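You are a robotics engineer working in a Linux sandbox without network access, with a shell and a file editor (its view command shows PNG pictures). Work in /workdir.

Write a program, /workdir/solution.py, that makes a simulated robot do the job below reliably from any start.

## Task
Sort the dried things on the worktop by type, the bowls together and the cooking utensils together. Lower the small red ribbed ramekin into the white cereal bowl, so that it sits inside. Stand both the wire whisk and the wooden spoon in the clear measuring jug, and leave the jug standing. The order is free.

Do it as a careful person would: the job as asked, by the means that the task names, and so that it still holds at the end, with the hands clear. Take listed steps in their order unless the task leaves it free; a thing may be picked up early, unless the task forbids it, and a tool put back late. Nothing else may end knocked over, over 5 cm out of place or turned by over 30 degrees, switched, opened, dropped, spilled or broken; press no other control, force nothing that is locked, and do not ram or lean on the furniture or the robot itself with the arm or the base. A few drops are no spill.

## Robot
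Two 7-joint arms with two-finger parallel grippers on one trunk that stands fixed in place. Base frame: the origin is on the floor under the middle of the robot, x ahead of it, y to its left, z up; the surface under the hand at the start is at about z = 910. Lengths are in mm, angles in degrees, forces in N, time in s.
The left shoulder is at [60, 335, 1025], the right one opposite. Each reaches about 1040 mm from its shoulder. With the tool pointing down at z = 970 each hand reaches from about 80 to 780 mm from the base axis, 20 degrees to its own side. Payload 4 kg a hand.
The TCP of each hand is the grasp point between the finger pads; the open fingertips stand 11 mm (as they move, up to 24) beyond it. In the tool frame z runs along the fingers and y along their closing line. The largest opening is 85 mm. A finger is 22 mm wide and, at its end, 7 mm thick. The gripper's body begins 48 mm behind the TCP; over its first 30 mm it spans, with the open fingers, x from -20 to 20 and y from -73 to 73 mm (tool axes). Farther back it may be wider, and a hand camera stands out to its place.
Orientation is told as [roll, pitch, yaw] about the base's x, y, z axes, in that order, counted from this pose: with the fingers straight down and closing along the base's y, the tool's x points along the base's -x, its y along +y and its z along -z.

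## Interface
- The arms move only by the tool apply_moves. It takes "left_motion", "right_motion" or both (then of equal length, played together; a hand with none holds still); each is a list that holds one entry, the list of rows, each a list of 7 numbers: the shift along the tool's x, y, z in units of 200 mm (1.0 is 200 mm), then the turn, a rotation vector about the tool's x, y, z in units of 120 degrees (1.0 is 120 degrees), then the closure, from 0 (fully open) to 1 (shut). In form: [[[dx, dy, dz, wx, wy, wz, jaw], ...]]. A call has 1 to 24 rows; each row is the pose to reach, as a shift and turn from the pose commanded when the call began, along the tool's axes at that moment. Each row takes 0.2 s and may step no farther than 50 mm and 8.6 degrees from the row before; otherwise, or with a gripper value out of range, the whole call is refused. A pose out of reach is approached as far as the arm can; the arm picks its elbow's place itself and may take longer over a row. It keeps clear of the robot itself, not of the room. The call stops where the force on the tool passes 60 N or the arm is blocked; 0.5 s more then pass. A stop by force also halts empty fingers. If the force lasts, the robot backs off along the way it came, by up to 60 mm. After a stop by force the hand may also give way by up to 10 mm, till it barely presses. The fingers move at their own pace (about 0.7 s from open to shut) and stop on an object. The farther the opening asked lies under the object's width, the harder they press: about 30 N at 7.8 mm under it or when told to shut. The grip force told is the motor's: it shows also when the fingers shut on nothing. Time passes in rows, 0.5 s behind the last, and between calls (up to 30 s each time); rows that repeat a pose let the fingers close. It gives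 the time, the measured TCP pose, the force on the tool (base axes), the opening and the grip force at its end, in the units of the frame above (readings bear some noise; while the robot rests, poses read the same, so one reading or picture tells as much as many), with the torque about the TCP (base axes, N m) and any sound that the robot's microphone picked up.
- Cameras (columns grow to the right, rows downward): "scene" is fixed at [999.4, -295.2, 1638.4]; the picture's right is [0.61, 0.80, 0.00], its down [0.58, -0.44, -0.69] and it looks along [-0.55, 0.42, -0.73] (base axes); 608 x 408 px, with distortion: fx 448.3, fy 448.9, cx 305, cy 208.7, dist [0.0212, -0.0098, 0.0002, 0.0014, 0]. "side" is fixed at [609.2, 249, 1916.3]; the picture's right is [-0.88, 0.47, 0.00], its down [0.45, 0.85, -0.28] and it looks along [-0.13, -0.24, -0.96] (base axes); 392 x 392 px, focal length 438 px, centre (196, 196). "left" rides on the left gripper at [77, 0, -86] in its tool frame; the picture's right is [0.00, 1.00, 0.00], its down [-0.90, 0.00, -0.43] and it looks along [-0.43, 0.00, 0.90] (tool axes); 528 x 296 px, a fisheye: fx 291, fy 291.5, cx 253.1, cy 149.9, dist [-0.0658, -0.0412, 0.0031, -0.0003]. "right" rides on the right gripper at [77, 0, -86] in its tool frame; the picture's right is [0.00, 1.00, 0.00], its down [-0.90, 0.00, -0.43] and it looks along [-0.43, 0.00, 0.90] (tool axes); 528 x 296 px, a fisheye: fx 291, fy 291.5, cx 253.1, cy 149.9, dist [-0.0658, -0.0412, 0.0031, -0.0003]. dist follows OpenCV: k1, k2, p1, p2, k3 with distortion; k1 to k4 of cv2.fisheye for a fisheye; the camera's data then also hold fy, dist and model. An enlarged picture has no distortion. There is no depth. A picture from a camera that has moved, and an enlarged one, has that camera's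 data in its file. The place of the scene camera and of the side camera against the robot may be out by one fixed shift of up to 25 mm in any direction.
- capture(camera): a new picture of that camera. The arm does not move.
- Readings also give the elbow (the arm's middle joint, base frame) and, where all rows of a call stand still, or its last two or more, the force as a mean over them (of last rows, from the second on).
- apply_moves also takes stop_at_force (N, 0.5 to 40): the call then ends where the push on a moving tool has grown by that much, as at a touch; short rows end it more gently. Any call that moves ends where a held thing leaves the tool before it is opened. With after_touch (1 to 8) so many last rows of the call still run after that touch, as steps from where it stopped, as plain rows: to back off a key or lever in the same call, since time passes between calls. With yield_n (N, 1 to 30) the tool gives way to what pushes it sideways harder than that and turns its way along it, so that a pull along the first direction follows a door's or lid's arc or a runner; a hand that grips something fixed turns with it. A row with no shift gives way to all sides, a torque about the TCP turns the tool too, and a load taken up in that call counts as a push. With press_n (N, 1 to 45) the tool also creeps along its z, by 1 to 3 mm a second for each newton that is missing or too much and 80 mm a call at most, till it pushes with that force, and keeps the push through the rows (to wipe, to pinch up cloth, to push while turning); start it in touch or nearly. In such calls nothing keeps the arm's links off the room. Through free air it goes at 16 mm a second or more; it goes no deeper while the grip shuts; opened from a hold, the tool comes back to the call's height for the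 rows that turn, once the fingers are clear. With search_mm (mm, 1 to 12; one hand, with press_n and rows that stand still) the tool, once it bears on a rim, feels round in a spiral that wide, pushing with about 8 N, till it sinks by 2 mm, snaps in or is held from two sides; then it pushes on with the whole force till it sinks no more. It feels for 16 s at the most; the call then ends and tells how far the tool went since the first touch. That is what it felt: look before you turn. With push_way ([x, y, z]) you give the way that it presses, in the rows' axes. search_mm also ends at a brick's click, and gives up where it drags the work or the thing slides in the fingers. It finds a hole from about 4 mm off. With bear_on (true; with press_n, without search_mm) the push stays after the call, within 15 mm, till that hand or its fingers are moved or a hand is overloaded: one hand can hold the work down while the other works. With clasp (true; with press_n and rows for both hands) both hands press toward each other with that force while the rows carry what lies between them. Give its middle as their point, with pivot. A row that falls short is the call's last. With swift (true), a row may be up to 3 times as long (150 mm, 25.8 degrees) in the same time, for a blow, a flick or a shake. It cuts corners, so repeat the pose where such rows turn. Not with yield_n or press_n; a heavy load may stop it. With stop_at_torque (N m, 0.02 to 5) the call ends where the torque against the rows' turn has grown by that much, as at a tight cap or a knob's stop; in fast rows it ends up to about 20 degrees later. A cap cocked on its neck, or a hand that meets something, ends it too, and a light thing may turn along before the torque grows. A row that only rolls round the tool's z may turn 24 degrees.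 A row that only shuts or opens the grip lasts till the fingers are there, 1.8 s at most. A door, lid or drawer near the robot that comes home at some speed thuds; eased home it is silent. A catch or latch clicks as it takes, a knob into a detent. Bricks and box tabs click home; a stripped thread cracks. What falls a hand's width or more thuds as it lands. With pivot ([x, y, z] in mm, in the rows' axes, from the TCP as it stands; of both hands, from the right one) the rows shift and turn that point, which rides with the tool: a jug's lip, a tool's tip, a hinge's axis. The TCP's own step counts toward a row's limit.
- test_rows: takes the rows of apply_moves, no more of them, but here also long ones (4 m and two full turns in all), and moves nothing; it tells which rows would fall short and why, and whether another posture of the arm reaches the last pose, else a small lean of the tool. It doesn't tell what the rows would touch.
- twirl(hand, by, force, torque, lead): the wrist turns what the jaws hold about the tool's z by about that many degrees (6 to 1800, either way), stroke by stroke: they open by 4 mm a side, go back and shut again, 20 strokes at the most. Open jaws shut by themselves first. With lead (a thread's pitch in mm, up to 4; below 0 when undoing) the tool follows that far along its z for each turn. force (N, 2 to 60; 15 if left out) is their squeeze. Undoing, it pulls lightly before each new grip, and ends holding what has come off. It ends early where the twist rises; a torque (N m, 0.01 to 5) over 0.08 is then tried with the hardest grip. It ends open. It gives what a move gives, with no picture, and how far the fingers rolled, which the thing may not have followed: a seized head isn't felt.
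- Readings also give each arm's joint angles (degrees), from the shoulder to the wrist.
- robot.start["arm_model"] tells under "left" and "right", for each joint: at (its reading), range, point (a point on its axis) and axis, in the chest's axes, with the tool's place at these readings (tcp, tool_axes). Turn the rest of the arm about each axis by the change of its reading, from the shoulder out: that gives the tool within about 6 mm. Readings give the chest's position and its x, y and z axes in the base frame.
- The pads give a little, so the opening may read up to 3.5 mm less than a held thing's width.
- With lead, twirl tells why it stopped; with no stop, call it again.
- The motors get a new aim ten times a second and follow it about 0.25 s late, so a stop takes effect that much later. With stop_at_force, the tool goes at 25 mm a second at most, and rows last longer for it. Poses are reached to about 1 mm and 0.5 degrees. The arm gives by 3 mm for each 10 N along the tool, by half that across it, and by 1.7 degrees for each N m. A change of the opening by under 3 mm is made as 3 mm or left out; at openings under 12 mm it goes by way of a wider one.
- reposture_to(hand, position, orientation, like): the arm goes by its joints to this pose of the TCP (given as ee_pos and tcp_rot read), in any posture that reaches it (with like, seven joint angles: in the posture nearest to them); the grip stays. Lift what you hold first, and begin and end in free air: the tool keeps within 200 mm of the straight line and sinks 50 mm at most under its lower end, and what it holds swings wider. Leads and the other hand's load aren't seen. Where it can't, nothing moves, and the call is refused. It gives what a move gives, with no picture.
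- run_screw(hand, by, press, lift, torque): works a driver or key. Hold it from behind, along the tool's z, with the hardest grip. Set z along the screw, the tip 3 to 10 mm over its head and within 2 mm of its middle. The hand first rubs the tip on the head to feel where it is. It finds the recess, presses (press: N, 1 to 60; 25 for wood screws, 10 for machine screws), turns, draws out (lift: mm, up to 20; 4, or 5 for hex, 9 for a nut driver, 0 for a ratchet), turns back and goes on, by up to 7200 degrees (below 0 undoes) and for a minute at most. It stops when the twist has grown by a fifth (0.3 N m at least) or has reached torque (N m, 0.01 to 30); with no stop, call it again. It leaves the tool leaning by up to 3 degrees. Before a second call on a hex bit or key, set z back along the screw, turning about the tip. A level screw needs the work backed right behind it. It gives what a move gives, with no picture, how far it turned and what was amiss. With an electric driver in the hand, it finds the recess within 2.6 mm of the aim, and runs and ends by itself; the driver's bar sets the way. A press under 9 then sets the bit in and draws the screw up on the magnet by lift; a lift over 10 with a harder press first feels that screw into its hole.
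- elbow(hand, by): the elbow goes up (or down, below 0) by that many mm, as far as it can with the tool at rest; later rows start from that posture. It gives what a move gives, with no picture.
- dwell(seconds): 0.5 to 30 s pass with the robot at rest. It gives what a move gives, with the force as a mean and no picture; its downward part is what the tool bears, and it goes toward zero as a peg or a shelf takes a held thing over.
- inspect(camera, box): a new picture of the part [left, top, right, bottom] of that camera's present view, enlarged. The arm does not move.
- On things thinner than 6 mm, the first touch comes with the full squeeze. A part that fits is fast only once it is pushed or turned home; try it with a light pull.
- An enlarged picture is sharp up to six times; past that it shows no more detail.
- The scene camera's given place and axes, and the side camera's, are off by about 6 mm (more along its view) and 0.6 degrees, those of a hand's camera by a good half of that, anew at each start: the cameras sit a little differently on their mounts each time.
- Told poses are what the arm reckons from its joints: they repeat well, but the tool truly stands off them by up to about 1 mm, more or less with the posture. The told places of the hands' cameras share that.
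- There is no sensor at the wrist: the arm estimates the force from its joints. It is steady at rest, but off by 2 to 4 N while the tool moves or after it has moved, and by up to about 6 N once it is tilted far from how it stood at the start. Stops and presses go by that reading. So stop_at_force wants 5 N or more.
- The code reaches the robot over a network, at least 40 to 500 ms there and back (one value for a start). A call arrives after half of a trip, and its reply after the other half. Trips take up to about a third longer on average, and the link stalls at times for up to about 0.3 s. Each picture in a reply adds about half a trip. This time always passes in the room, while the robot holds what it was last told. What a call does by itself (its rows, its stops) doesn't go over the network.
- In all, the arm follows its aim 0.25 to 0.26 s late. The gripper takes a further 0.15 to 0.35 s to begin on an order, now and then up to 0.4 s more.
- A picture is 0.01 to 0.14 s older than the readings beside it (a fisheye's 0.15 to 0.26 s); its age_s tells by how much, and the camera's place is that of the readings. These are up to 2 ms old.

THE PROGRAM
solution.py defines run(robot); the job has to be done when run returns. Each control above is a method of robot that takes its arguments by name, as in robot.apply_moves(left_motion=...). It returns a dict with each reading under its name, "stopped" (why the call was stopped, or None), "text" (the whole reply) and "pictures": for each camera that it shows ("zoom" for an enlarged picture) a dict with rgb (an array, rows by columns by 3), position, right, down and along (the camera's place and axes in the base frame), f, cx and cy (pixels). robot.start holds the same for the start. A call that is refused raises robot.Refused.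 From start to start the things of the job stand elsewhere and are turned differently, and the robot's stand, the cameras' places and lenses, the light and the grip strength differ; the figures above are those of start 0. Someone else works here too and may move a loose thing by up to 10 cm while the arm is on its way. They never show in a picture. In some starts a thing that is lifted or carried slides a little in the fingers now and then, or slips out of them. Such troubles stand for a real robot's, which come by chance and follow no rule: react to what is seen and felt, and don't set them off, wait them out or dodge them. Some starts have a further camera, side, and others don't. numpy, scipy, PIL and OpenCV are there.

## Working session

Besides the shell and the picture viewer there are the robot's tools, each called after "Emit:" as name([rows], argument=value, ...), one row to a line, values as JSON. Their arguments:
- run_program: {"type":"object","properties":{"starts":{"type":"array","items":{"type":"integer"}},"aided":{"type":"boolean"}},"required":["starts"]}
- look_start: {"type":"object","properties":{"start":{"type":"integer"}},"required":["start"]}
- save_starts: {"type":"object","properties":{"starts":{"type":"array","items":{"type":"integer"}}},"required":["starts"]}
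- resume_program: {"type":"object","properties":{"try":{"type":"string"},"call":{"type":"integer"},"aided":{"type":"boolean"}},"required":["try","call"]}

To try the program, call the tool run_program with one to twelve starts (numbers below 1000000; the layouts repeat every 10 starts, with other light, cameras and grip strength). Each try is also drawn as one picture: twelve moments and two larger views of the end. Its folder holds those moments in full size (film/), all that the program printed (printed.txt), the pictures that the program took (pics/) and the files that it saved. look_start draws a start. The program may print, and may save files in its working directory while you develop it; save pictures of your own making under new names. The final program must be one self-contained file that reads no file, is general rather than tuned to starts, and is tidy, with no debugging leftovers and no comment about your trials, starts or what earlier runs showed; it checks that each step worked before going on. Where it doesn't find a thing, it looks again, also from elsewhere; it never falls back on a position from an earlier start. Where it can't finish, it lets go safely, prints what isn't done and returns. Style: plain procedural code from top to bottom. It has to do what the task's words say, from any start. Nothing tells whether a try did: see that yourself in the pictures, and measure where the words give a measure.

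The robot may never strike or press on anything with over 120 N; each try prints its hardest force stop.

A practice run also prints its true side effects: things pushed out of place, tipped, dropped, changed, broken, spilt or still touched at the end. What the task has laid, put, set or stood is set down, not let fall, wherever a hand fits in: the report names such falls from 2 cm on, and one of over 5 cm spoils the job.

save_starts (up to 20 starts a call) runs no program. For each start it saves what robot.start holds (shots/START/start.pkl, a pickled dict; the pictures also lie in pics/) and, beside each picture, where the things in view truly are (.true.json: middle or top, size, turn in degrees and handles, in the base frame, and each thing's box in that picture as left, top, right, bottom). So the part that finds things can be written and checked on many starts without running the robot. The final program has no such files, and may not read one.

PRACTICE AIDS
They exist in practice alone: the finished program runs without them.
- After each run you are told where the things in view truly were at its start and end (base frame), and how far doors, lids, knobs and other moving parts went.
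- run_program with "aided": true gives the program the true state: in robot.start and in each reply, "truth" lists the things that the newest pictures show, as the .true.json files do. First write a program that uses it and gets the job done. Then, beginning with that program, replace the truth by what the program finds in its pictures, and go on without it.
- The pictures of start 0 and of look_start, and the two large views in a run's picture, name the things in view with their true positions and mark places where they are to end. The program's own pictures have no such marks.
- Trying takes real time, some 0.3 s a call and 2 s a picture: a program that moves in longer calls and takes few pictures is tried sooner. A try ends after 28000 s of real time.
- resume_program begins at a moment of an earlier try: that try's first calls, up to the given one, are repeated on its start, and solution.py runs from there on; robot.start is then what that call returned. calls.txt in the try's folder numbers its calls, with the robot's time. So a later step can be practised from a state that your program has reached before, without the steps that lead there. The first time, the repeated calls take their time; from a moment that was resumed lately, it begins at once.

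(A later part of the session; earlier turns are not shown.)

```bash
cd /workdir && cat src/c_see.py src/c_truth.py src/z_debug.py
```

```text
# What the things look like: lines of marks, each (along the axis, towards the camera, sideways)

def ring(s, radius, first=0, last=360):
    a = np.radians(np.linspace(first, last, int(np.radians(last - first) * radius / 6) + 2))
    return np.column_stack([np.full_like(a, s), radius * np.cos(a), radius * np.sin(a)])


def flank(name, first, last, share=0.0, out=0.0):
    """A line along a thing, at this share of its radius and so much farther out."""
    s = np.linspace(first, last, abs(last - first) // 4 + 2)
    return np.column_stack([s, 0 * s, share * np.interp(s, *PROFILE[name].T) + out])


def flanks(name, first, last, *shares, out=0.0):
    return [flank(name, first, last, side * share, side * out) for share in shares for side in (-1, 1)]


def cue(kind, weight, *lines):
    """The middles and directions of the lines' pieces. A negative weight tells what should not be there."""
    marks = np.concatenate([np.stack([(a[1:] + a[:-1]) / 2, a[1:] - a[:-1]], 1) for a in lines])
    return kind, weight, np.float32(marks)


EDGE, DARKER, RED, WOOD, PALE = range(5)
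JUG_LEFT, JUG_FOOT, JUG_RIGHT = flank("jug", 132, 0, -1), ring(0, 49, -90, 90), flank("jug", 0, 132, 1)
SPOON_SHAFT = [cue(EDGE, 1, *flanks("spoon", 89, 299, 1)),
               cue(WOOD, -0.4, *flanks("spoon", 89, 299, 1, out=11))]
WHISK_HANDLE = [cue(EDGE, 1, *flanks("whisk", 218, 246, 0.9, 0.4)),
                cue(EDGE, 0.7, *flanks("whisk", 246, 272, 0.9, 0.4)),
                cue(EDGE, -1, *flanks("whisk", 279, 305, 0.9)),
                cue(WOOD, -3, *flanks("whisk", 166, 274, 0.5))]
CUES = {
    "ramekin": [cue(EDGE, 1, ring(45, 44)), cue(RED, 1, ring(42, 44)), cue(RED, -1, ring(46, 18))],
    "upright ramekin": [cue(EDGE, 1, ring(45, 44)),
                        cue(EDGE, 1, ring(1, 41, -80, 80), *flanks("ramekin", 3, 43, 1)),
                        cue(RED, 1, ring(10, 42, -70, 70), ring(34, 44, -70, 70)),
                        cue(RED, -1, ring(46, 30))],
    "bowl": [cue(EDGE, 1, ring(67, 74, 0, 180)), cue(EDGE, 1, ring(67, 74, 180, 360)), cue(PALE, 1, ring(68, 62))],
    "jug": [cue(EDGE, 1, JUG_LEFT), cue(EDGE, 1, JUG_FOOT), cue(EDGE, 1, JUG_RIGHT), cue(EDGE, 0.4, ring(144, 58)),
            cue(DARKER, 0.7, JUG_LEFT, JUG_RIGHT), cue(DARKER, 1, JUG_FOOT),
            cue(PALE, 1.5, ring(0, 35), ring(0, 62, -80, 80))],
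    "spoon": [*SPOON_SHAFT,
              cue(EDGE, 1, *flanks("spoon", 0, 88, 1)),
              cue(WOOD, 0.7, flank("spoon", 0, 299), *flanks("spoon", 15, 70, 0.6))],
    "upright spoon": [*SPOON_SHAFT,
                      cue(WOOD, 1, flank("spoon", 0, 299)),
                      cue(WOOD, 0.4, flank("spoon", 0, 18), flank("spoon", 281, 299)),
                      cue(WOOD, -0.4, flank("spoon", -20, -2), flank("spoon", 301, 319))],
    "whisk": [*WHISK_HANDLE,
              cue(EDGE, 1, *flanks("whisk", 166, 218, 0.9, 0.4)),
              cue(EDGE, 0.7, *flanks("whisk", 0, 38, 1)),
              cue(EDGE, 1.5, *flanks("whisk", 35, 160, 0.9, 0.4)),
              cue(EDGE, -0.5, *flanks("whisk", 140, 160, 0, out=11)),
              cue(EDGE, -1, *flanks("whisk", 60, 280, 1, out=16), flank("whisk", -45, -8))],
    "upright whisk": [*WHISK_HANDLE,
                      cue(EDGE, 0.4, *flanks("whisk", 166, 218, 0.9, 0.4)),
                      cue(EDGE, 0.4, *flanks("whisk", 0, 38, 1)),
                      cue(EDGE, 1, *flanks("whisk", 35, 100, 0.9, 0.4)),
                      cue(EDGE, 1, *flanks("whisk", 100, 160, 0.9, 0.4)),
                      cue(EDGE, -1, *flanks("whisk", 60, 280, 1, out=10))],
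}


# Finding them in pictures

def project(view, points):
    local = (points - view["eye"]) @ view["axes"]
    return view["centre"] + view["f"] * local[..., :2] / np.maximum(local[..., 2:], 1.0)


def prepare(shot, covers):
    """A view: the camera's data, and a pyramid of maps of what is seen, of edges and of colours."""
    view = {"eye": shot["position"], "axes": np.column_stack([shot["right"], shot["down"], shot["along"]]),
            "f": shot["f"], "centre": [shot["cx"], shot["cy"]]}
    view = {key: np.float32(value) for key, value in view.items()}
    seen = np.ones(shot["rgb"].shape[:2], np.uint8)
    for points in covers:
        if ((points - view["eye"]) @ view["axes"][:, 2]).min() > 20:
            cv2.fillConvexPoly(seen, cv2.convexHull(project(view, points).astype(np.int32)), 0)
    light = np.log(cv2.GaussianBlur(np.float32(shot["rgb"]), (0, 0), 1.0) + 10)
    gx, gy = cv2.Sobel(light, -1, 1, 0) / 8, cv2.Sobel(light, -1, 0, 1) / 8
    xx, yy, xy = (gx * gx).mean(2), (gy * gy).mean(2), (gx * gy).mean(2)
    energy = xx + yy + 0.008 ** 2
    tone = np.dstack([light[..., 0] - light[..., 1], light[..., 1] - light[..., 2], light.mean(2)])
    worktop = np.median(tone[tone[..., 2] >= np.percentile(tone[..., 2], 70)], 0)
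    redder, yellower, brighter = np.moveaxis(tone - worktop, 2, 0)
    red = np.clip((redder - 0.6 * yellower - 0.12) / 0.2, 0, 1)
    wood = np.clip(np.minimum(redder - 0.07, (yellower - 0.12) / 2) / 0.07, 0, 1) * (1 - red) * (brighter > -1.1)
    pale = np.clip((0.3 - np.hypot(redder, yellower)) / 0.12, 0, 1) * np.clip((brighter + 1.1) / 0.3, 0, 1)
    maps = np.dstack([np.ones_like(red), (yy - xx) / energy, -2 * xy / energy, gx.mean(2) / np.sqrt(energy),
                      gy.mean(2) / np.sqrt(energy), cv2.dilate(red, np.ones((3, 3))), wood, pale])
    view["maps"] = [np.float32(maps * seen[..., None])]
    for _ in range(5):
        view["maps"].append(cv2.pyrDown(view["maps"][-1]))
    return view


def evidence(look, views, foot, axis, blur):
    """For each cue and place: how much of it is in view, and how much of that bears it out."""
    name = look.split()[-1]
    foot, axis = np.float32(foot), np.float32(axis)
    middle = foot + axis * np.float32(PROFILE[name][-1, 0] / 2)
    seen, found = np.zeros((2, len(CUES[look]), len(foot)))
    for view in views:
        distance = np.linalg.norm(middle - view["eye"], axis=1)
        off_centre = np.abs(project(view, middle) - len(view["maps"][0]) / 2).max(1)
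        rows = np.flatnonzero(off_centre < len(view["maps"][0]) / 2 + 120 * view["f"] / distance)
        if not len(rows):
            continue
        across = np.cross(axis[rows], (middle[rows] - view["eye"]) / distance[rows, None])
        broadside = (across ** 2).sum(1) if name in UTENSILS else 1.0
        across = np.float32(unit(across))
        basis = np.stack([axis[rows], np.cross(axis[rows], across), across], 1) @ view["axes"]
        origin = ((foot[rows] - view["eye"]) @ view["axes"])[:, None]
        halvings = int(np.clip(np.round(np.log2(1.5 * blur * view["f"] / np.median(distance[rows]))), 0, 5))
        for k, (kind, _, marks) in enumerate(CUES[look]):
            marks = marks[::int(blur ** 2 / 5 + 1)]
            local = origin + marks[:, 0] @ basis
            ray = local[..., :2] / np.maximum(local[..., 2:], 1)
            pixels = (view["centre"] + view["f"] * ray) / 2 ** halvings
            maps = cv2.remap(view["maps"][halvings], pixels, None, cv2.INTER_LINEAR)
            if kind in (EDGE, DARKER):
                way = marks[:, 1] @ basis
                dx, dy = np.moveaxis(unit(way[..., :2] - ray * way[..., 2:]), 2, 0)
            if kind == EDGE:
                value = maps[..., 1] * (dx * dx - dy * dy) + maps[..., 2] * 2 * dx * dy
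            elif kind == DARKER:
                value = maps[..., 3] * dy - maps[..., 4] * dx
            else:
                value = maps[..., 3 + kind]
            seen[k, rows] += broadside * maps[..., 0].mean(1)
            found[k, rows] += broadside * value.mean(1)
    return seen, np.clip(found / (seen + 1e-3), 0, 0.95)


def match(look, views, foot, axis, blur):
    """A score from 0 to 1 for each place: the geometric mean of the cues, lowered where little is in view."""
    weights = np.array([weight for _, weight, _ in CUES[look]])[:, None]
    doubt = (0.12 if len(views) < 3 else 0.3) * weights[weights > 0].sum()
    scores = []
    for rows in np.array_split(np.arange(len(foot)), len(foot) // 8000 + 1):
        seen, share = evidence(look, views, foot[rows], axis[rows], blur)
        total = (np.abs(weights) * seen * np.log(np.where(weights > 0, share + 0.05, 1 - share))).sum(0)
        scores.append(np.exp((total + doubt * np.log(0.1)) / ((np.maximum(weights, 0) * seen).sum(0) + doubt)))
    return np.concatenate(scores)


def fit(look, views, place_of, middle, reach, steps):
    """Tries a grid of parameters and climbs from its peaks. Gives (score, foot, axis) for each, the best first."""
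    steps = np.array(steps, float)
    ranges = [m + np.arange(-r, r + s / 2, s) for m, r, s in zip(middle, reach, steps)]
    grid = np.stack(np.meshgrid(*ranges, indexing="ij"), -1)
    scores = match(look, views, *place_of(grid.reshape(-1, len(steps))), steps[0] / 2).reshape(grid.shape[:-1])
    peak = scores == maximum_filter(scores, 3)
    best = grid[peak][np.argsort(-scores[peak])[:30]]
    moves = np.array(list(itertools.product((0, -1, 1), repeat=len(steps))))
    for share in np.repeat([0.5, 0.25, 0.125], 4):
        tries = best[:, None] + moves * steps * share
        blur = max(0.6 * share * steps[0], 1.2 if len(views) == 1 else 2.0)
        scores = match(look, views, *place_of(tries.reshape(-1, len(steps))), blur).reshape(len(best), -1)
        best = tries[np.arange(len(best)), scores.argmax(1)]
    return sorted(zip(scores.max(1), *place_of(best)), key=lambda found: -found[0])


def fit_resting(name, views, near=None):
    """Fits a vessel that stands on the worktop or in the bowl, or a utensil that lies on the worktop."""
    def standing(q):
        nested = name == "ramekin" and "bowl" in places and apart(q, places["bowl"][0][:2]) < 60
        return np.column_stack([q, TOP + BOWL_SEAT * nested + 0 * q[:, 0]]), np.tile(UP, (len(q), 1))

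    def lying(q):
        height, slope = LYING[name]
        axis = unit(level(q[:, 2]) + UP * np.tan(np.radians(slope)))
        return np.column_stack([q[:, :2] - 150 * axis[:, :2], np.full(len(q), TOP + height)]), axis

    if name not in UTENSILS:
        if near is None:
            return fit(name, views, standing, [630, 10], [400, 400], [8, 8])
        return fit(name, views, standing, near[0][:2], [114, 114], [6, 6])
    if near is None:
        return fit(name, views, lying, [580, 20, 0], [372, 384, 180], [12, 12, 6])
    return fit(name, views, lying, [*(near[0] + 150 * near[1])[:2], heading(near[1])], [112, 112, 32], [8, 8, 4])


def fit_in_jug(name, views):
    """Fits a utensil that reaches from the jug's floor out through its mouth."""
    def inside(q, radius, height):
        q = q / np.maximum(np.linalg.norm(q, axis=1, keepdims=True) / radius, 1)
        return places["jug"][0] + np.insert(q, 2, height, axis=1)

    def leaning(q):
        foot = inside(q[:, :2], 46, JUG_FLOOR + 1)
        return foot, unit(inside(q[:, 2:], 62, 145) - foot)

    return fit("upright " + name, views, leaning, [0, 0, 0, 0], [40, 40, 56, 56], [8, 8, 8, 8])


def fit_held(name, views, hand, held):
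    """Fits a thing that may have slid and swung between the flat pads of the fingers."""
    def slid(q):
        pinch = UP * 12
        swing = Rotation.from_euler("y", q[:, 2:], degrees=True)
        foot = pinch + swing.apply(held[0] - pinch) + np.insert(q[:, :2], 1, 0, axis=1)
        return point + foot @ axes.T, swing.apply(held[1]) @ axes.T

    point, axes = tool(hand)
    return fit("upright " + name, views, slid, [0, 0, 0], [48, 24, 57], [6, 6, 3])


TRUE_NAME = {"ramekin": "ramekin", "bowl": "cereal bowl", "jug": "measuring jug top", "spoon": "wooden spoon", "whisk": "whisk"}
def true_place(name, T=None):
    t = (T or TRUTH)[TRUE_NAME[name]]
    if name == "jug":
        return np.array([*t["top"][:2], TOP]), UP
    c = np.array(t["centre"])
    if name in UTENSILS:
        h = np.array(t["handles"][0])
        d = unit(h - c)
        if name == "whisk":
            if t["tilt"] < 2: d = unit(-level(t["yaw"]) - 0.073 * UP)
            elif holding and "whisk" not in places:
                A = tool(next(iter(holding)))[1]
                d = turn(A[:, 1], 4.9) @ d
            return h - d * 224, d
        if abs(c[2] - h[2]) < 4: d = -level(t["yaw"])
        return h - d * 209, d
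    return c - UP * PROFILE[name][-1, 0] / 2, UP
def camera_of(hand):
    point, axes = tool(hand)
    return point + axes @ EYE, axes @ EYE_AXES
def picture(robot, hand, target=None, span=1000.0):
    lens = robot.start["pictures"][hand]
    height, width = lens["rgb"].shape[:2]
    eye, axes = camera_of(hand)
    ray = UP if target is None else axes.T @ (target - eye)
    half = min(lens["f"] * np.arctan2(span, np.linalg.norm(ray)), height / 2)
    middle = [lens["cx"], lens["cy"]] + lens["f"] * np.radians(angle_between(ray, UP)) * unit(ray[:2])
    middle = np.clip(middle, half, [width - half, height - half])
    r = robot.inspect(camera=hand, box=np.r_[middle - half, middle + half].round().astype(int).tolist())
    keep(robot, r, hand, None)
def search(name, views, near=None):
    return true_place(name) if TRUE_NAME[name] in TRUTH else None
def held_place(robot, eye, name, held):
    hand = next(iter(holding))
    picture(robot, eye)
    if name == "ramekin":
        return held
    return in_tool(hand, true_place(name))


# ---- development only
import pickle, sys, time, traceback
TRUTH = {}
PICS = []
LOG = []
def log(*a):
    LOG.append(f"{readings.get('time', 0):6.1f} " + " ".join(str(np.round(x, 1).tolist()) if isinstance(x, (np.ndarray, float)) else str(x) for x in a))
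def stack():
    return ">".join(f.name for f in traceback.extract_stack() if f.name in ("survey", "pick_up", "nest_ramekin", "stand_utensil", "look_again", "held_place", "confirm", "let_go"))
def keep(robot, r, hand, held):
    now = {t["name"] + ("" if "centre" in t else " top"): t for t in r.get("truth", [])}
    TRUTH.update(now)
    p = dict(list(r["pictures"].values())[0])
    p["jpg"] = cv2.imencode(".png", p.pop("rgb"))[1]
    f = sys._getframe(2)
    held = None
    g = f
    while g and held is None:
        held = g.f_locals.get("held"); g = g.f_back
    name = None
    while f and name is None:
        name = f.f_locals.get("name"); f = f.f_back
    PICS.append(dict(p, hand=hand, held=held, tag=stack(), name=name, truth=dict(TRUTH), now=list(now), places=dict(places), holding=list(holding),
                     readings={k: v for k, v in readings.items() if k not in ("pictures", "truth", "text", "arm_model")}))
    log("PIC", len(PICS) - 1, hand, stack(), name, {k[:8]: (t.get("centre", t.get("top")), t.get("tilt")) for k, t in now.items() if name and name in k})
def log_true(robot, name, text):
    r = robot.capture(camera="scene")
    log("TRUE", text, [(t["name"], t.get("centre", t.get("top")), t.get("tilt"), t.get("handles")) for t in r.get("truth", []) if name in t["name"]])
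_run = run
class Spy:
    def __init__(self, robot):
        self.robot = robot; self.Refused = robot.Refused; self.start = robot.start
    def __getattr__(self, k):
        fn = getattr(self.robot, k)
        def call(**kw):
            try:
                r = fn(**kw)
            except self.Refused as e:
                log("REFUSED", k, stack(), e); raise
            if k in ("apply_moves", "reposture_to"):
                h = kw.get("hand") or ("left" if "left_motion" in kw else "right")
                extra = [l for l in r["text"].split("\n") if not l.startswith(("time", "left_", "right_", "chest", "left joints", "right joints", "truth", "stopped"))]
                log(k[:5], h, f"t={r['time']}", np.array(r[h + "_ee_pos"]), np.round(r[h + "_joint angles"]).astype(int).tolist(), "op", r[h + "_opening"], r[h + "_grip_force"], (r["stopped"] or "")[:75], str(extra)[:150] if extra else "")
            return r
        return call
def run(robot):
    t0 = time.time(); c0 = time.process_time()
    for t in robot.start.get("truth", []):
        TRUTH[t["name"] + ("" if "centre" in t else " top")] = t
    try:
        _run(Spy(robot))
    finally:
        log("real", time.time() - t0, "cpu", time.process_time() - c0)
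        open("log.txt", "w").write("\n".join(LOG) + "\n")
        pickle.dump(PICS, open("pics.pkl", "wb"))
```

```bash
cd /workdir && cat src/d_job.py; cat ev.py; cat data.py; cat showp.py
```

```text
# Looking

def survey(robot):
    """Looks over the worktop with both hands, from further places as long as a thing is missing."""
    views = []
    for eye_x, eye_y, aim_x, aim_y in ((380, 130, 400, 70), (600, 140, 740, 70), (450, 300, 520, 330), (560, 260, 860, 200)):
        for hand, side in SIDE.items():
            swing_to(robot, hand, aimed(np.array([eye_x, eye_y * side, 1395.0]), np.array([aim_x, aim_y * side, TOP])))
        views += [picture(robot, hand) for hand in SIDE]
        if len(views) >= 4:
            places.clear()
            for name in PROFILE:
                place = search(name, views)
                if place:
                    places[name] = place
            if len(places) == len(PROFILE):
                return


def look_again(robot, hand, name):
    """Updates a standing or lying thing from the hand's camera. Tells how far it has moved, once it rests."""
    before = places[name]
    for _ in range(5):
        last = places[name]
        view = picture(robot, hand, last[0] + UP * 70, 170.0) if name == "jug" else picture(robot, hand)
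        place = search(name, [view], near=last)
        if place:
            places[name] = place
            if shift(name, place, last) < 8:
                return shift(name, place, before)
        readings.update(robot.dwell(seconds=1.0))
    raise RuntimeError(f"lost sight of the {name}")


def shift(name, a, b):
    s = GRIP_AT.get(name, 0.0)
    return np.hypot(apart(a[0] + s * a[1], b[0] + s * b[1]), angle_between(a[1], b[1]))


def at_home(name):
    if name not in places or HOME[name] not in places:
        return False
    foot, axis = places[name]
    return axis[2] > 0.7 and apart(foot, places[HOME[name]][0]) < (20 if name == "ramekin" else 55)


def confirm(robot, name, views):
    places[name] = true_place(name)
    if not at_home(name):
        raise RuntimeError(f"the {name} is not seen in the {HOME[name]}")


# Taking hold

def wall_grip(foot, direction, tilt, side):
    """The pose that pinches the wall of a ramekin at foot, leaning so that it points along the direction."""
    axes = turn(level(direction + 90), -tilt) @ frame(-UP, level(direction))
    tips = foot + level(direction + 90 * side) * 42 + UP * (28 + 5 * np.sin(np.radians(tilt)))
    return tips - FINGERTIP * axes[:, 2], axes


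def handle_grip(name, pitch, roll):
    """The pose that pinches a lying utensil's handle, with the camera towards the handle's end."""
    foot, axis = places[name]
    back = level(heading(axis))
    axes = turn(back, roll) @ turn(np.cross(UP, back), pitch) @ frame(-UP, back)
    middle = foot + GRIP_AT[name] * axis
    lowest = max(middle[2] - 14, TOP + 1.5) + 11 * abs(axes[2, 0]) + 14 * abs(axes[2, 1])
    return middle + axes[:, 2] * ((lowest - middle[2]) / axes[2, 2] - FINGERTIP), axes


def ramekin_plans():
    """Ways to take the ramekin and set it in the bowl, the plainest first: (gap, hand, grip, (tilt, side))."""
    ramekin, bowl = places["ramekin"][0], places["bowl"][0]
    for hand in sorted(SIDE, key=lambda h: apart(bowl, SHOULDER[h])):
        for tilt in (10, 20, 30, 40, 50):
            for side in (SIDE[hand], -SIDE[hand]):
                for swivel in (0, 45, -45, 90, -90):
                    grip = wall_grip(ramekin, outward(hand, ramekin) + swivel, tilt, side)
                    seat = wall_grip(bowl + UP * BOWL_SEAT, outward(hand, bowl), tilt, side)
                    if all(posture(hand, p) for p in (grip, raised(grip, 120), seat, raised(seat, 100))):
                        gap = min(clearance([grip], 40, ["ramekin"]), clearance([seat], 16, ["ramekin", "bowl"]))
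                        yield gap, hand, grip, (tilt, side)


def utensil_plans(name):
    """Ways to take a lying utensil, the plainest first."""
    hands = sorted(SIDE, key=lambda h: apart(places["jug"][0], SHOULDER[h]))
    for pitch, roll in ((0, 0), (15, 0), (0, 12), (0, -12), (-15, 0), (28, 0), (0, 24), (0, -24), (-28, 0)):
        for hand in hands:
            grip = handle_grip(name, pitch, roll)
            if posture(hand, grip) and posture(hand, raised(grip, 120)):
                yield clearance([grip], 45, [name]), hand, grip, None


def plan(name, hands=tuple(SIDE)):
    """The first way with room to spare, or else the one with most room."""
    best = None
    for way in ramekin_plans() if name == "ramekin" else utensil_plans(name):
        if way[1] in hands:
            if way[0] > 10:
                return way[1:]
            if best is None or way[0] > best[0]:
                best = way
    if best is None or best[0] < -12:
        raise RuntimeError(f"no way to take the {name}")
    return best[1:]


def in_tool(hand, place):
    point, axes = tool(hand)
    return axes.T @ (place[0] - point), axes.T @ place[1]


def in_room(hand, held):
    point, axes = tool(hand)
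    return point + axes @ held[0], axes @ held[1]


def rise_to(robot, hand, height):
    if tool(hand)[0][2] < height - 3:
        move(robot, hand, [raised(tool(hand), height - tool(hand)[0][2])], step=25.0)


def pick_up(robot, name):
    """Comes down on the thing in stages, looking at each, and shuts the hand on it."""
    hand, grip, how = plan(name)
    park(robot, OTHER[hand])
    swing_to(robot, hand, raised(grip, 200 if posture(hand, raised(grip, 200)) else 120))
    for _ in range(5):
        jaws[hand] = 0.0
        move(robot, hand, [raised(grip, 120)])
        far = look_again(robot, hand, name) > 25
        hand, grip, how = plan(name, [hand])
        if not far:
            jaws[hand] = 1 - (40 if name == "ramekin" else 45) / 85
            move(robot, hand, [raised(grip, 100), raised(grip, 45)])
            if look_again(robot, hand, name) < 8:
                hand, grip, how = plan(name, [hand])
                move(robot, hand, [raised(grip, 45), raised(grip, 30)])
                if feel(robot, hand, grip, 8.0) < 4 and look_again(robot, hand, name) < 8:
                    break
        rise_to(robot, hand, grip[0][2] + 120)
        hand, grip, how = plan(name, [hand])
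    else:
        raise RuntimeError(f"could not get the fingers round the {name}")
    opening = set_opening(robot, hand, 0.0)
    holding[hand] = [grip]
    if not GRIP_WIDTH[name][0] < opening < GRIP_WIDTH[name][1]:
        raise RuntimeError(f"the fingers shut to {opening} mm on the {name}")
    return hand, how, in_tool(hand, places.pop(name))


def carry(robot, hand, way, step, degrees):
    """Moves with a held thing and notes the way, so that it can be brought back."""
    for pose in way:
        move(robot, hand, [pose], step, degrees)
        holding[hand].append(pose)


# The two kinds of job

def holding_pose(held, foot, axis, direction):
    """The tool pose that brings the held thing to (foot, axis), with the fingers closing across the direction."""
    axes = frame(axis, level(direction + 90)) @ frame(held[1], [0, -1, 0]).T
    return foot - axes @ held[0], axes


def nest_ramekin(robot):
    hand, (tilt, side), held = pick_up(robot, "ramekin")
    carry(robot, hand, [raised(tool(hand), 90)], 18.0, 5.0)
    for _ in range(4):
        bowl = places["bowl"][0]
        seat = wall_grip(bowl + UP * BOWL_SEAT, outward(hand, bowl), tilt, side)
        move(robot, hand, [raised(seat, 75)], 25.0, 5.0)
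        if look_again(robot, hand, "bowl") > 12:
            continue
        bowl = places["bowl"][0]
        seat = holding_pose(held, bowl + UP * BOWL_SEAT, UP, outward(hand, bowl))
        move(robot, hand, [raised(seat, 70), raised(seat, 35)], 20.0)
        if look_again(robot, hand, "bowl") < 8 and feel(robot, hand, raised(seat, -12)) < 22:
            break
        move(robot, hand, [raised(seat, 75)], 20.0)
    else:
        raise RuntimeError("the ramekin would not go down into the bowl")
    set_opening(robot, hand, 17.0)
    del holding[hand]
    move(robot, hand, [raised(seat, 35), raised(seat, 95)], 20.0)
    set_opening(robot, hand, 85.0)
    confirm(robot, "ramekin", [picture(robot, hand)])


def watch_pose(hand, jug, direction, turns):
    """A pose that has the jug and the air over it in view, from the first of these turns off the direction in reach."""
    middle = jug - level(direction) * 40
    for round_by in turns:
        eye = middle + level(direction + SIDE[hand] * round_by) * 400 + UP * 440
        pose = aimed(eye, middle + UP * 255)
        if posture(hand, pose):
            return pose
    raise RuntimeError("no place to watch the jug from")


def stand_utensil(robot, name):
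    hand, _, held = pick_up(robot, name)
    watcher = OTHER[hand]
    carry(robot, hand, [raised(tool(hand), 120)], 18.0, 5.0)
    jug = places["jug"][0]
    direction = outward(hand, jug)
    middle = SHOULDER[hand] + level(direction - 6 * SIDE[hand]) * min(540, apart(jug, SHOULDER[hand]) - 250)
    middle[2] = TOP + 200
    before = holding_pose(held, jug + UP * 175 - level(direction) * 120, UP, direction)
    carry(robot, hand, [(middle, unrolled(hand, middle, -UP)), before], 30.0, 6.0)
    swing_to(robot, watcher, watch_pose(watcher, jug, direction, (110, 120, 130, 100, 140)))
    ahead, aside, lean_ahead, lean_aside, ball = (22, 0, 0.18, 0, 10) if name == "spoon" else (-7, 13, -0.03, -0.5, 28)
    for _ in range(4):
        held = held_place(robot, watcher, name, held)
        look_again(robot, watcher, "jug")
        jug = places["jug"][0]
        direction = outward(hand, jug)
        forward, sideways = level(direction), level(direction + 90 * SIDE[hand])
        over = jug + forward * min(ahead, 15)
        move(robot, hand, [holding_pose(held, over + UP * 170, UP, direction)], 25.0, 5.0)
        seen = held_place(robot, watcher, name, held)
        if look_again(robot, watcher, "jug") > 8 or np.linalg.norm(seen[0] - held[0]) > 12:
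            held = seen
            continue
        lean = unit(UP + forward * lean_ahead * 0.5)
        down = holding_pose(held, jug + UP * JUG_FLOOR + forward * ahead, lean, direction)
        move(robot, hand, [holding_pose(held, over + UP * 130, UP, direction), raised(down, 40)], 20.0)
        if feel(robot, hand, raised(down, -15)) < 27:
            break
        move(robot, hand, [raised(down, 40), holding_pose(held, over + UP * 170, UP, direction)], 20.0)
    else:
        raise RuntimeError(f"the {name} would not go down into the jug")
    centre = in_room(hand, held)[0] + lean * ball + UP * 3 + sideways * aside
    lean = unit(UP + forward * lean_ahead + sideways * lean_aside)
    move(robot, hand, [raised(tool(hand), 3), holding_pose(held, centre - lean * ball, lean, direction)], degrees=3.0)
    log_true(robot, name, "before release")
    set_opening(robot, hand, 48.0)
    del holding[hand]
    point, axes = tool(hand)
    point = point - axes[:, 2] * 60
    move(robot, hand, [(point, axes), (point - forward * 50 + UP * 110, axes)], 20.0)
    set_opening(robot, hand, 85.0)
    swing_to(robot, hand, watch_pose(hand, jug, direction, (180, 170, 160, 150, 140)))
    confirm(robot, name, [picture(robot, h, jug + UP * 140, 220.0) for h in SIDE])


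def let_go(robot, hand):
    """Sets down what the hand still holds, where it was taken, and lifts the hand clear."""
    way = holding.pop(hand, None)
    if way:
        if readings[hand + "_opening"] > 2.5 and tool(hand)[0][2] > way[0][0][2] + 5:
            rise_to(robot, hand, way[-1][0][2])
            move(robot, hand, [*way[:0:-1], raised(way[0], 40)], 25.0, 5.0)
            feel(robot, hand, way[0], 8.0)
        set_opening(robot, hand, 40.0)
    rise_to(robot, hand, TOP + 200)
    set_opening(robot, hand, 85.0)


def run(robot):
    readings.update(robot.start)
    tries = dict.fromkeys(HOME, 0)
    for _ in range(10):
        try:
            for hand in SIDE:
                if hand in holding or jaws[hand] or tool(hand)[0][2] < TOP + 150:
                    let_go(robot, hand)
            survey(robot)
            to_do = [name for name in HOME if {name, HOME[name]} <= set(places) and not at_home(name) and tries[name] < 4]
            if not to_do:
                break
            for name in to_do:
                tries[name] += 1
                if name == "ramekin":
                    nest_ramekin(robot)
                else:
                    stand_utensil(robot, name)
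        except (RuntimeError, robot.Refused) as trouble:
            print(f"Starting afresh: {trouble}")
    for name in HOME:
        if not at_home(name):
            print(f"Not done: the {name} is not seen in the {HOME[name]}.")
    for hand in SIDE:
        park(robot, hand)
import sys, time, itertools
from scipy.ndimage import maximum_filter
from data import *
exec(open('src/c_see.py').read(), vars(R) | {} if False else vars(R)) if not vars(R).update(itertools=itertools, maximum_filter=maximum_filter) else 0
V = R
np.set_printoptions(precision=2, suppress=True, linewidth=200)
def finger_covers(pose, opening):
    half, tip = opening / 2, 25 - 13 * (opening / 85) ** 2
    corners = np.array([[12, half - 1, tip], [-12, half - 1, tip], [12, half + 9, tip], [14, half + 22, -18], [16, 76, -50], [-12, half - 3, -50]])
    return [pose[0] + (corners * [1, side, 1]) @ pose[1].T for side in (-1, 1)]
def view_of(p):
    R.readings.update(p["readings"]); h = p["hand"]
    return R.prepare(p, [c for h in R.SIDE for c in finger_covers(R.tool(h), R.readings[h + "_opening"])])
def draw(im, view, look, place, colour):
    foot, axis = place
    side = R.unit(np.cross(axis, foot + axis * R.PROFILE[look.split()[-1]][-1, 0] / 2 - view["eye"]))
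    B = np.stack([axis, np.cross(axis, side), side])
    for kind, w, marks in R.CUES[look]:
        if w > 0 and (kind == R.EDGE or kind == R.WOOD and 'upr' in look):
            for u in R.project(view, foot + marks[:, 0] @ B):
                cv2.circle(im, (int(u[0] * 4), int(u[1] * 4)), 7, colour, -1, cv2.LINE_AA, 2)
def e3(n, a, b):
    L = 280 if n in R.UTENSILS else 45
    return max(np.linalg.norm(a[0] - b[0]), np.linalg.norm(a[0] + L * a[1] - b[0] - L * b[1]))
rows = {}
def add(key, p, look, res, views, t, tol=25):
    n = look.split()[-1]
    if n == 'jug': res = [r for r in res if R.apart(r[1], true(p, 'bowl')[0]) > 110]
    e = np.array([e3(n, r[1:], t) for r in res])
    it = np.flatnonzero(e < tol)[:1]; i_f = np.flatnonzero(e > tol + 8)[0]
    cv = lambda k: R.evidence(look, views, res[k][1][None], res[k][2][None], 2.0)[1][:, 0]
    rows.setdefault(key, []).append((res[it[0]][0] if len(it) else 0, res[i_f][0], e[0], p['id'], cv(it[0]) if len(it) else None, cv(i_f), np.round(res[i_f][1] - t[0]), np.linalg.norm(res[0][1] - t[0])))
def report(detail=1):
    for n, Q in sorted(rows.items()):
        T = np.array([r[0] for r in Q]); Fa = np.array([r[1] for r in Q])
        print(*n, len(Q), *(['T', np.percentile(T, [0, 10, 50]), f"ratio {np.min(T / Fa):.2f}", 'err', np.percentile([r[2] for r in Q], [50, 90, 100]).round(), 'tip', np.percentile([r[7] for r in Q], [50, 90, 100]).round()] if T.max() else []), 'F', np.percentile(Fa, [50, 90, 100]))
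        for k in (np.argsort(T / Fa) if T.max() else np.argsort(-Fa))[:detail]: print('     ', Q[k][3], f"T {Q[k][0]:.2f}", Q[k][4], f"F {Q[k][1]:.2f}", Q[k][5], Q[k][6])
def evaluate(modes, names, pattern):
    for d in sorted(glob.glob(pattern)):
        P = load(d); surveys = 0
        for i, p in enumerate(P):
            n = p['name']; tag = p['tag']
            if 'held' in modes and tag.endswith('held_place') and n in names:
                views = [view_of(p)]; t = true(p, n)
                add((n, 'held'), p, 'upright ' + n, R.fit_held(n, views, p['holding'][0], p['held']), views, t)
            if 'near' in modes and tag.endswith('look_again') and n in names:
                z = p['readings'][p['hand'] + '_ee_pos'][2]
                stage = 'w' if n in ('jug', 'bowl') else 'hi' if z > 1040 else 'mid' if z > (990 if n == 'ramekin' else 960) else 'lo'
                if stage == 'lo' or p['hand'] in p['holding']: continue
                views = [view_of(p)]; t = true(p, n)
                add((n, stage), p, n, R.fit_resting(n, views, p['places'][n]), views, t, 18)
            if tag == 'stand_utensil' and P[i - 1]['tag'] == tag: S = P[i - 1:i + 1]; k = 'confirm'
            elif tag == 'survey' and i >= 3 and all(q['tag'] == tag for q in P[i - 3:i + 1]): S = P[i - 3:i + 1]; k = 'survey'; surveys += 1
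            else: continue
            if surveys > 3 and i < len(P) - 1: continue
            if not {'stand', 'all'} & set(modes): continue
            views = [view_of(q) for q in S]
            for n in names:
                t = true(p, n); up = n in R.UTENSILS and t[1][2] > .5
                R.places['jug'] = true(p, 'jug'); R.places['bowl'] = true(p, 'bowl'); R.places['jug'] = true(p, 'jug') if 0 else (np.array([*p['truth']['measuring jug top']['top'][:2], 910]), R.UP)
                if 'stand' in modes and n in R.UTENSILS:
                    add((n, 'injug', k, bool(up)), p, 'upright ' + n, R.fit_in_jug(n, views), views, t, 35)
                if 'all' in modes and k == 'survey':
                    add((n, 'all', bool(up)), p, n, R.fit_resting(n, views), views, t)
if __name__ == '__main__':
    evaluate(sys.argv[1].split(','), sys.argv[2].split(','), sys.argv[3] if len(sys.argv) > 3 else 'runs/00[6-9]_*')
    report()
import pickle, glob, cv2, numpy as np
import solution_ref as R
def load(d):
    P = pickle.load(open(d + "/pics.pkl", "rb"))
    for i, p in enumerate(P):
        p["rgb"] = cv2.imdecode(p["jpg"], 1); p["id"] = f"{d[-11:].replace('start','').strip('/')}#{i}"
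    return P
def true(p, n):
    R.readings.update(p["readings"]); R.holding.clear(); R.holding.update({h: 0 for h in p["holding"]}); R.places.clear(); R.places.update(p["places"])
    return R.true_place(n, p["truth"]) if R.TRUE_NAME[n] in p["truth"] else None
def proj(p, X):
    l = (X - p["position"]) @ np.column_stack([p["right"], p["down"], p["along"]])
    return np.array([p["cx"], p["cy"]]) + p["f"] * l[..., :2] / np.maximum(l[..., 2:], 1)
def save(ims, cols, out="tmp/m.png", size=None):
    ims = [np.ascontiguousarray((cv2.resize(i, (size, size), interpolation=cv2.INTER_AREA) if size else i)[..., ::-1]) for i in ims]
    while len(ims) % cols: ims.append(np.zeros_like(ims[0]))
    cv2.imwrite(out, np.vstack([np.hstack(ims[i:i + cols]) for i in range(0, len(ims), cols)]))
import pickle, sys, cv2, numpy as np
from mont import mont
def load(d):
    P = pickle.load(open(d + "/pics.pkl", "rb"))
    for p in P:
        p["rgb"] = cv2.imdecode(p["jpg"], 1)
    return P
if __name__ == "__main__":
    d = sys.argv[1]; size = int(sys.argv[2]); cols = int(sys.argv[3])
    P = load(d)
    idx = [int(a) for a in sys.argv[4:]] or range(len(P))
    ims = []
    for i in idx:
        im = cv2.resize(P[i]["rgb"], (size, size), interpolation=cv2.INTER_AREA)
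        im = np.ascontiguousarray(im[..., ::-1])
        cv2.putText(im, f"{i} {P[i]['name']}", (3, 14), 0, 0.5, (0, 0, 255), 1)
        ims.append(im)
    while len(ims) % cols: ims.append(np.zeros_like(ims[0]))
    cv2.imwrite("tmp/m.png", np.vstack([np.hstack(ims[i:i + cols]) for i in range(0, len(ims), cols)]))
```

```bash
cd /workdir && ls runs/ && ls runs/006_start17 && cat runs/006_start13/log.txt | cut -c1-200 | head -120
```

```text
002_start0
003_start0
004_start1
004_start10
004_start11
004_start12
004_start2
004_start3
004_start4
004_start5
004_start6
004_start7
004_start8
004_start9
005_start10
005_start4
006_start11
006_start13
006_start14
006_start15
006_start16
006_start17
006_start18
006_start19
006_start20
006_start21
006_start22
006_start6
calls.txt
film
film.png
log.txt
pics
pics.pkl
printed.txt
solution.py
   0.0 repos left t=9.9 [354.3, 127.3, 1282.6] [35, -13, -2, 82, 3, 81, -18] op 85.1 0.2  
   9.9 repos right t=19.0 [354.1, -126.7, 1282.2] [34, -13, -3, 82, 3, 81, -18] op 85.1 0.0  
  19.0 PIC 0 left survey None {}
  19.0 PIC 1 right survey None {}
  19.0 repos left t=22.3 [601.0, 132.2, 1279.4] [22, 8, 1, 71, 2, 59, -9] op 85.1 0.1  
  22.3 repos right t=24.5 [600.9, -131.9, 1279.6] [25, 8, 5, 71, 1, 58, -8] op 85.1 0.1  
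  24.5 PIC 2 left survey None {}
  24.5 PIC 3 right survey None {}
  24.5 repos right t=28.0 [339.3, -389.7, 1270.3] [-11, -20, 1, 86, 0, 87, 1] op 85.1 0.1  
  28.0 repos left t=29.9 [579.4, 218.0, 1160.4] [12, 9, 2, 84, -5, 58, 9] op 85.1 0.0  
  29.9 apply left t=31.3 [580.6, 216.9, 1082.1] [8, 11, -2, 96, -4, 44, 9] op 85.1 0.1  
  31.3 PIC 4 left nest_ramekin>pick_up>look_again ramekin {'ramekin': ([579.0, 174.0, 933.0], 0)}
  31.3 apply left t=33.8 [580.4, 218.3, 1006.4] [7, 15, -3, 105, -6, 30, 12] op 40.1 0.1  
  33.8 PIC 5 left nest_ramekin>pick_up>look_again ramekin {'ramekin': ([579.0, 174.0, 933.0], 0)}
  33.8 apply left t=35.5 [579.5, 217.4, 991.4] [8, 16, -3, 107, -6, 27, 12] op 40.1 0.0  
  35.5 apply left t=37.5 [579.9, 218.0, 961.4] [7, 18, -4, 110, -6, 22, 12] op 40.1 0.1  
  37.5 PIC 6 left nest_ramekin>pick_up>look_again ramekin {'ramekin': ([579.0, 174.0, 933.0], 0)}
  37.5 apply left t=39.6 [579.9, 217.9, 961.5] [7, 18, -4, 110, -7, 22, 13] op 8.0 40.2  
  39.6 apply left t=41.7 [580.0, 218.2, 1051.8] [8, 12, -2, 100, -5, 38, 10] op 7.6 40.6  
  41.7 apply left t=44.5 [826.9, 240.3, 1050.7] [6, 46, 2, 44, -5, 60, 6] op 7.6 41.1  
  44.5 PIC 7 left nest_ramekin>look_again bowl {'cereal b': ([831.0, 196.0, 944.0], 0)}
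  44.5 apply left t=46.5 [825.6, 239.0, 1012.0] [7, 46, 2, 50, -4, 54, 6] op 7.6 40.8  
  46.5 PIC 8 left nest_ramekin>look_again bowl {'cereal b': ([831.0, 196.0, 944.0], 0)}
  46.5 apply left t=49.8 [827.5, 238.2, 979.3] [6, 47, 1, 54, -5, 48, 7] op 7.6 40.2 stopped in row 5 (left hand): the force on the tool changed by as much as w 
  49.8 apply left t=51.2 [826.6, 239.9, 978.4] [6, 48, 1, 54, -4, 49, 7] op 16.7 0.0  
  51.2 apply left t=53.4 [826.4, 239.4, 1071.8] [6, 46, 2, 39, -4, 65, 6] op 16.7 0.0  
  53.4 apply left t=55.2 [826.1, 239.5, 1072.5] [6, 46, 2, 40, -4, 64, 6] op 85.1 0.1  
  55.2 PIC 9 left nest_ramekin ramekin {'ramekin': ([829.0, 198.0, 949.0], 3)}
  55.2 repos left t=59.6 [339.7, 390.1, 1270.0] [-9, -20, 2, 86, 0, 87, 1] op 85.1 0.0  
  59.6 repos right t=63.1 [410.8, 45.9, 1134.8] [47, 29, 0, 52, 0, 99, -45] op 85.1 0.2  
  63.1 apply right t=64.6 [410.9, 45.7, 1056.6] [46, 28, -1, 67, 0, 85, -45] op 85.1 0.6  
  64.6 PIC 10 right stand_utensil>pick_up>look_again spoon {'wooden s': ([386.0, 45.0, 918.0], 0)}
  64.6 apply right t=66.5 [411.6, 45.6, 980.4] [47, 31, 0, 77, 1, 72, -46] op 45.2 0.1  
  66.5 PIC 11 right stand_utensil>pick_up>look_again spoon {'wooden s': ([386.0, 45.0, 918.0], 0)}
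  66.5 apply right t=68.2 [411.1, 45.4, 965.1] [46, 32, -1, 79, 0, 70, -45] op 45.2 0.0  
  68.2 apply right t=70.2 [410.8, 45.7, 935.6] [46, 33, -1, 82, 0, 65, -45] op 45.2 0.0  
  70.2 PIC 12 right stand_utensil>pick_up>look_again spoon {'wooden s': ([386.0, 45.0, 918.0], 0)}
  70.2 apply right t=72.8 [410.9, 45.8, 936.0] [46, 33, -1, 82, 0, 65, -45] op 11.6 41.1  
  72.8 apply right t=75.0 [410.7, 45.5, 1055.7] [46, 29, -1, 67, 0, 85, -45] op 11.6 40.7  
  75.0 apply right t=77.4 [505.8, -136.1, 1110.4] [22, 24, -2, 64, 1, 92, 0] op 11.6 40.7  
  77.4 apply right t=82.2 [628.6, -152.2, 1259.6] [-20, 7, -40, 120, -3, -36, 7] op 11.6 40.8  
  82.2 repos left t=91.2 [525.8, 122.2, 1275.3] [55, -5, 55, 126, 66, -53, -59] op 85.1 0.0  
  91.2 PIC 13 left stand_utensil>held_place spoon {'wooden s': ([646.0, -145.0, 1235.0], 90)}
  91.2 PIC 14 left stand_utensil>look_again jug {'measurin': ([771.0, -96.0, 982.0], 0)}
  91.2 apply right t=94.4 [758.5, -108.8, 1254.0] [-6, 26, -33, 99, -11, -34, 23] op 11.6 40.7  
  94.4 PIC 15 left stand_utensil>held_place spoon {'wooden s': ([776.0, -103.0, 1230.0], 91)}
  94.4 PIC 16 left stand_utensil>look_again jug {'measurin': ([771.0, -96.0, 982.0], 0)}
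  94.4 apply right t=97.6 [779.4, -100.7, 1129.5] [-4, 37, -32, 102, -8, -43, 25] op 11.6 40.4  
  97.6 apply right t=100.7 [780.8, -101.8, 1088.5] [-3, 42, -31, 104, -6, -49, 24] op 11.6 41.0 stopped in row 6 (right hand): the force on the tool changed by as much as  
 100.7 apply right t=102.1 [795.5, -96.9, 1090.9] [-2, 39, -29, 99, -10, -36, 26] op 11.6 41.1  
 102.1 TRUE before release [('wooden spoon', [808.0, -93.0, 1064.0], 79, [[819.0, -89.0, 1122.0]])]
 102.1 apply right t=104.2 [795.5, -97.4, 1091.1] [-2, 39, -29, 99, -10, -36, 26] op 48.5 0.0  
 104.2 apply right t=107.3 [691.9, -131.5, 1211.0] [-10, 16, -32, 109, -12, -23, 19] op 48.1 0.0  
 107.3 apply right t=108.9 [691.9, -131.5, 1212.1] [-10, 16, -32, 109, -12, -23, 19] op 85.1 0.1  
 108.9 repos right t=114.8 [473.8, -307.1, 1275.0] [-11, -9, 28, 130, 83, -74, -65] op 85.1 0.0  
 114.8 PIC 17 left stand_utensil spoon {'wooden s': ([814.0, -90.0, 1059.0], 76)}
 114.8 PIC 18 right stand_utensil spoon {'wooden s': ([814.0, -90.0, 1059.0], 76)}
 114.8 repos left t=124.1 [340.2, 390.4, 1269.9] [-11, -20, 1, 86, 0, 87, 1] op 85.1 0.1  
 124.1 repos right t=134.9 [392.4, -47.4, 1135.6] [40, 17, -1, 70, 0, 93, 126] op 85.1 0.1  
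 134.9 apply right t=136.3 [391.6, -47.7, 1055.4] [39, 18, -2, 83, 1, 79, 126] op 85.1 0.0  
 136.3 PIC 19 right stand_utensil>pick_up>look_again whisk {'whisk': ([447.0, -58.0, 937.0], 0)}
 136.3 apply right t=138.2 [393.0, -47.1, 981.4] [40, 21, 0, 93, 0, 66, 127] op 45.2 0.1  
 138.2 PIC 20 right stand_utensil>pick_up>look_again whisk {'whisk': ([447.0, -58.0, 937.0], 0)}
 138.2 apply right t=139.9 [391.4, -47.6, 965.2] [40, 22, 0, 95, 0, 64, 126] op 45.2 0.2  
 139.9 apply right t=142.0 [392.3, -46.7, 936.0] [40, 24, -1, 98, 0, 59, 126] op 45.2 0.1  
 142.0 PIC 21 right stand_utensil>pick_up>look_again whisk {'whisk': ([447.0, -58.0, 937.0], 0)}
 142.0 apply right t=144.6 [392.4, -46.6, 936.3] [40, 24, -1, 98, 0, 58, 126] op 19.9 40.6  
 144.6 apply right t=146.8 [393.0, -46.8, 1056.7] [40, 18, 0, 83, 0, 79, 127] op 19.9 40.8  
 146.8 apply right t=150.3 [451.3, -94.2, 1084.1] [42, 20, 16, 75, -6, 85, 66] op 19.9 41.0  
 150.3 apply right t=153.5 [506.1, -135.7, 1109.9] [41, 25, 31, 65, -13, 93, 11] op 19.9 40.9  
 153.5 apply right t=159.8 [637.7, -148.2, 1284.4] [-18, 8, -38, 119, -3, -39, 8] op 19.9 40.3  
 159.8 repos left t=167.8 [525.9, 122.4, 1275.2] [53, -5, 54, 126, 65, -54, -59] op 85.1 0.0  
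 167.8 PIC 22 left stand_utensil>held_place whisk {'whisk': ([642.0, -148.0, 1229.0], 94)}
 167.8 PIC 23 left stand_utensil>look_again jug {'measurin': ([776.0, -95.0, 982.0], 0)}
 167.8 apply right t=170.6 [751.8, -110.0, 1278.2] [-7, 27, -34, 102, -6, -44, 20] op 19.9 40.4  
 170.6 PIC 24 left stand_utensil>held_place whisk {'whisk': ([759.0, -108.0, 1223.0], 99)}
 170.6 PIC 25 left stand_utensil>look_again jug {'measurin': ([776.0, -95.0, 982.0], 0)}
 170.6 apply right t=174.2 [749.6, -111.6, 1151.0] [-5, 42, -33, 110, 2, -67, 20] op 19.9 41.1  
 174.2 apply right t=177.1 [749.6, -111.7, 1111.9] [-4, 46, -31, 111, 3, -73, 20] op 19.9 40.9 stopped in row 6 (right hand): the force on the tool changed by as much as  
 177.1 apply right t=180.0 [730.1, -52.0, 1096.2] [8, 46, -22, 112, 1, -74, 42] op 19.9 40.7  
 180.0 TRUE before release [('whisk', [746.0, -73.0, 1048.0], 99, [[734.0, -38.0, 1120.0]])]
 180.0 apply right t=181.9 [729.9, -52.1, 1096.9] [8, 46, -22, 111, 1, -74, 42] op 47.7 0.0  
 181.9 apply right t=184.9 [626.6, -89.8, 1197.2] [4, 23, -26, 128, -4, -69, 39] op 47.7 0.0  
 184.9 apply right t=186.3 [626.7, -89.7, 1197.1] [4, 23, -26, 128, -4, -69, 39] op 85.1 0.1  
 186.3 repos right t=192.5 [478.5, -305.8, 1274.8] [15, -12, 49, 131, 84, -66, -64] op 85.1 0.0  
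 192.5 PIC 26 left stand_utensil whisk {'whisk': ([746.0, -78.0, 1037.0], 101)}
 192.5 PIC 27 right stand_utensil whisk {'whisk': ([746.0, -78.0, 1037.0], 101)}
 192.5 repos left t=201.2 [354.0, 127.4, 1282.6] [36, -13, -2, 82, 4, 80, -19] op 85.1 0.1  
 201.2 repos right t=209.5 [354.2, -126.9, 1283.1] [37, -13, -1, 82, 4, 80, -19] op 85.1 0.0  
 209.5 PIC 28 left survey whisk {'whisk': ([746.0, -78.0, 1037.0], 101)}
 209.5 PIC 29 right survey whisk {'whisk': ([746.0, -78.0, 1037.0], 101)}
 209.5 repos left t=212.8 [600.4, 131.6, 1280.3] [21, 8, 0, 70, 2, 59, -9] op 85.1 0.1  
 212.8 repos right t=215.1 [600.9, -131.5, 1279.9] [22, 8, 0, 70, 2, 59, -9] op 85.1 0.0  
 215.1 PIC 30 left survey whisk {'whisk': ([746.0, -78.0, 1037.0], 101)}
 215.1 PIC 31 right survey whisk {'whisk': ([746.0, -78.0, 1037.0], 101)}
 215.1 repos left t=218.6 [339.8, 390.1, 1269.7] [-11, -20, 1, 86, 0, 87, 1] op 85.1 0.0  
 218.6 repos right t=221.2 [339.4, -390.0, 1269.7] [-11, -20, 1, 86, 0, 87, 1] op 85.1 0.1  
 221.2 real 419.7 cpu 1.6
```

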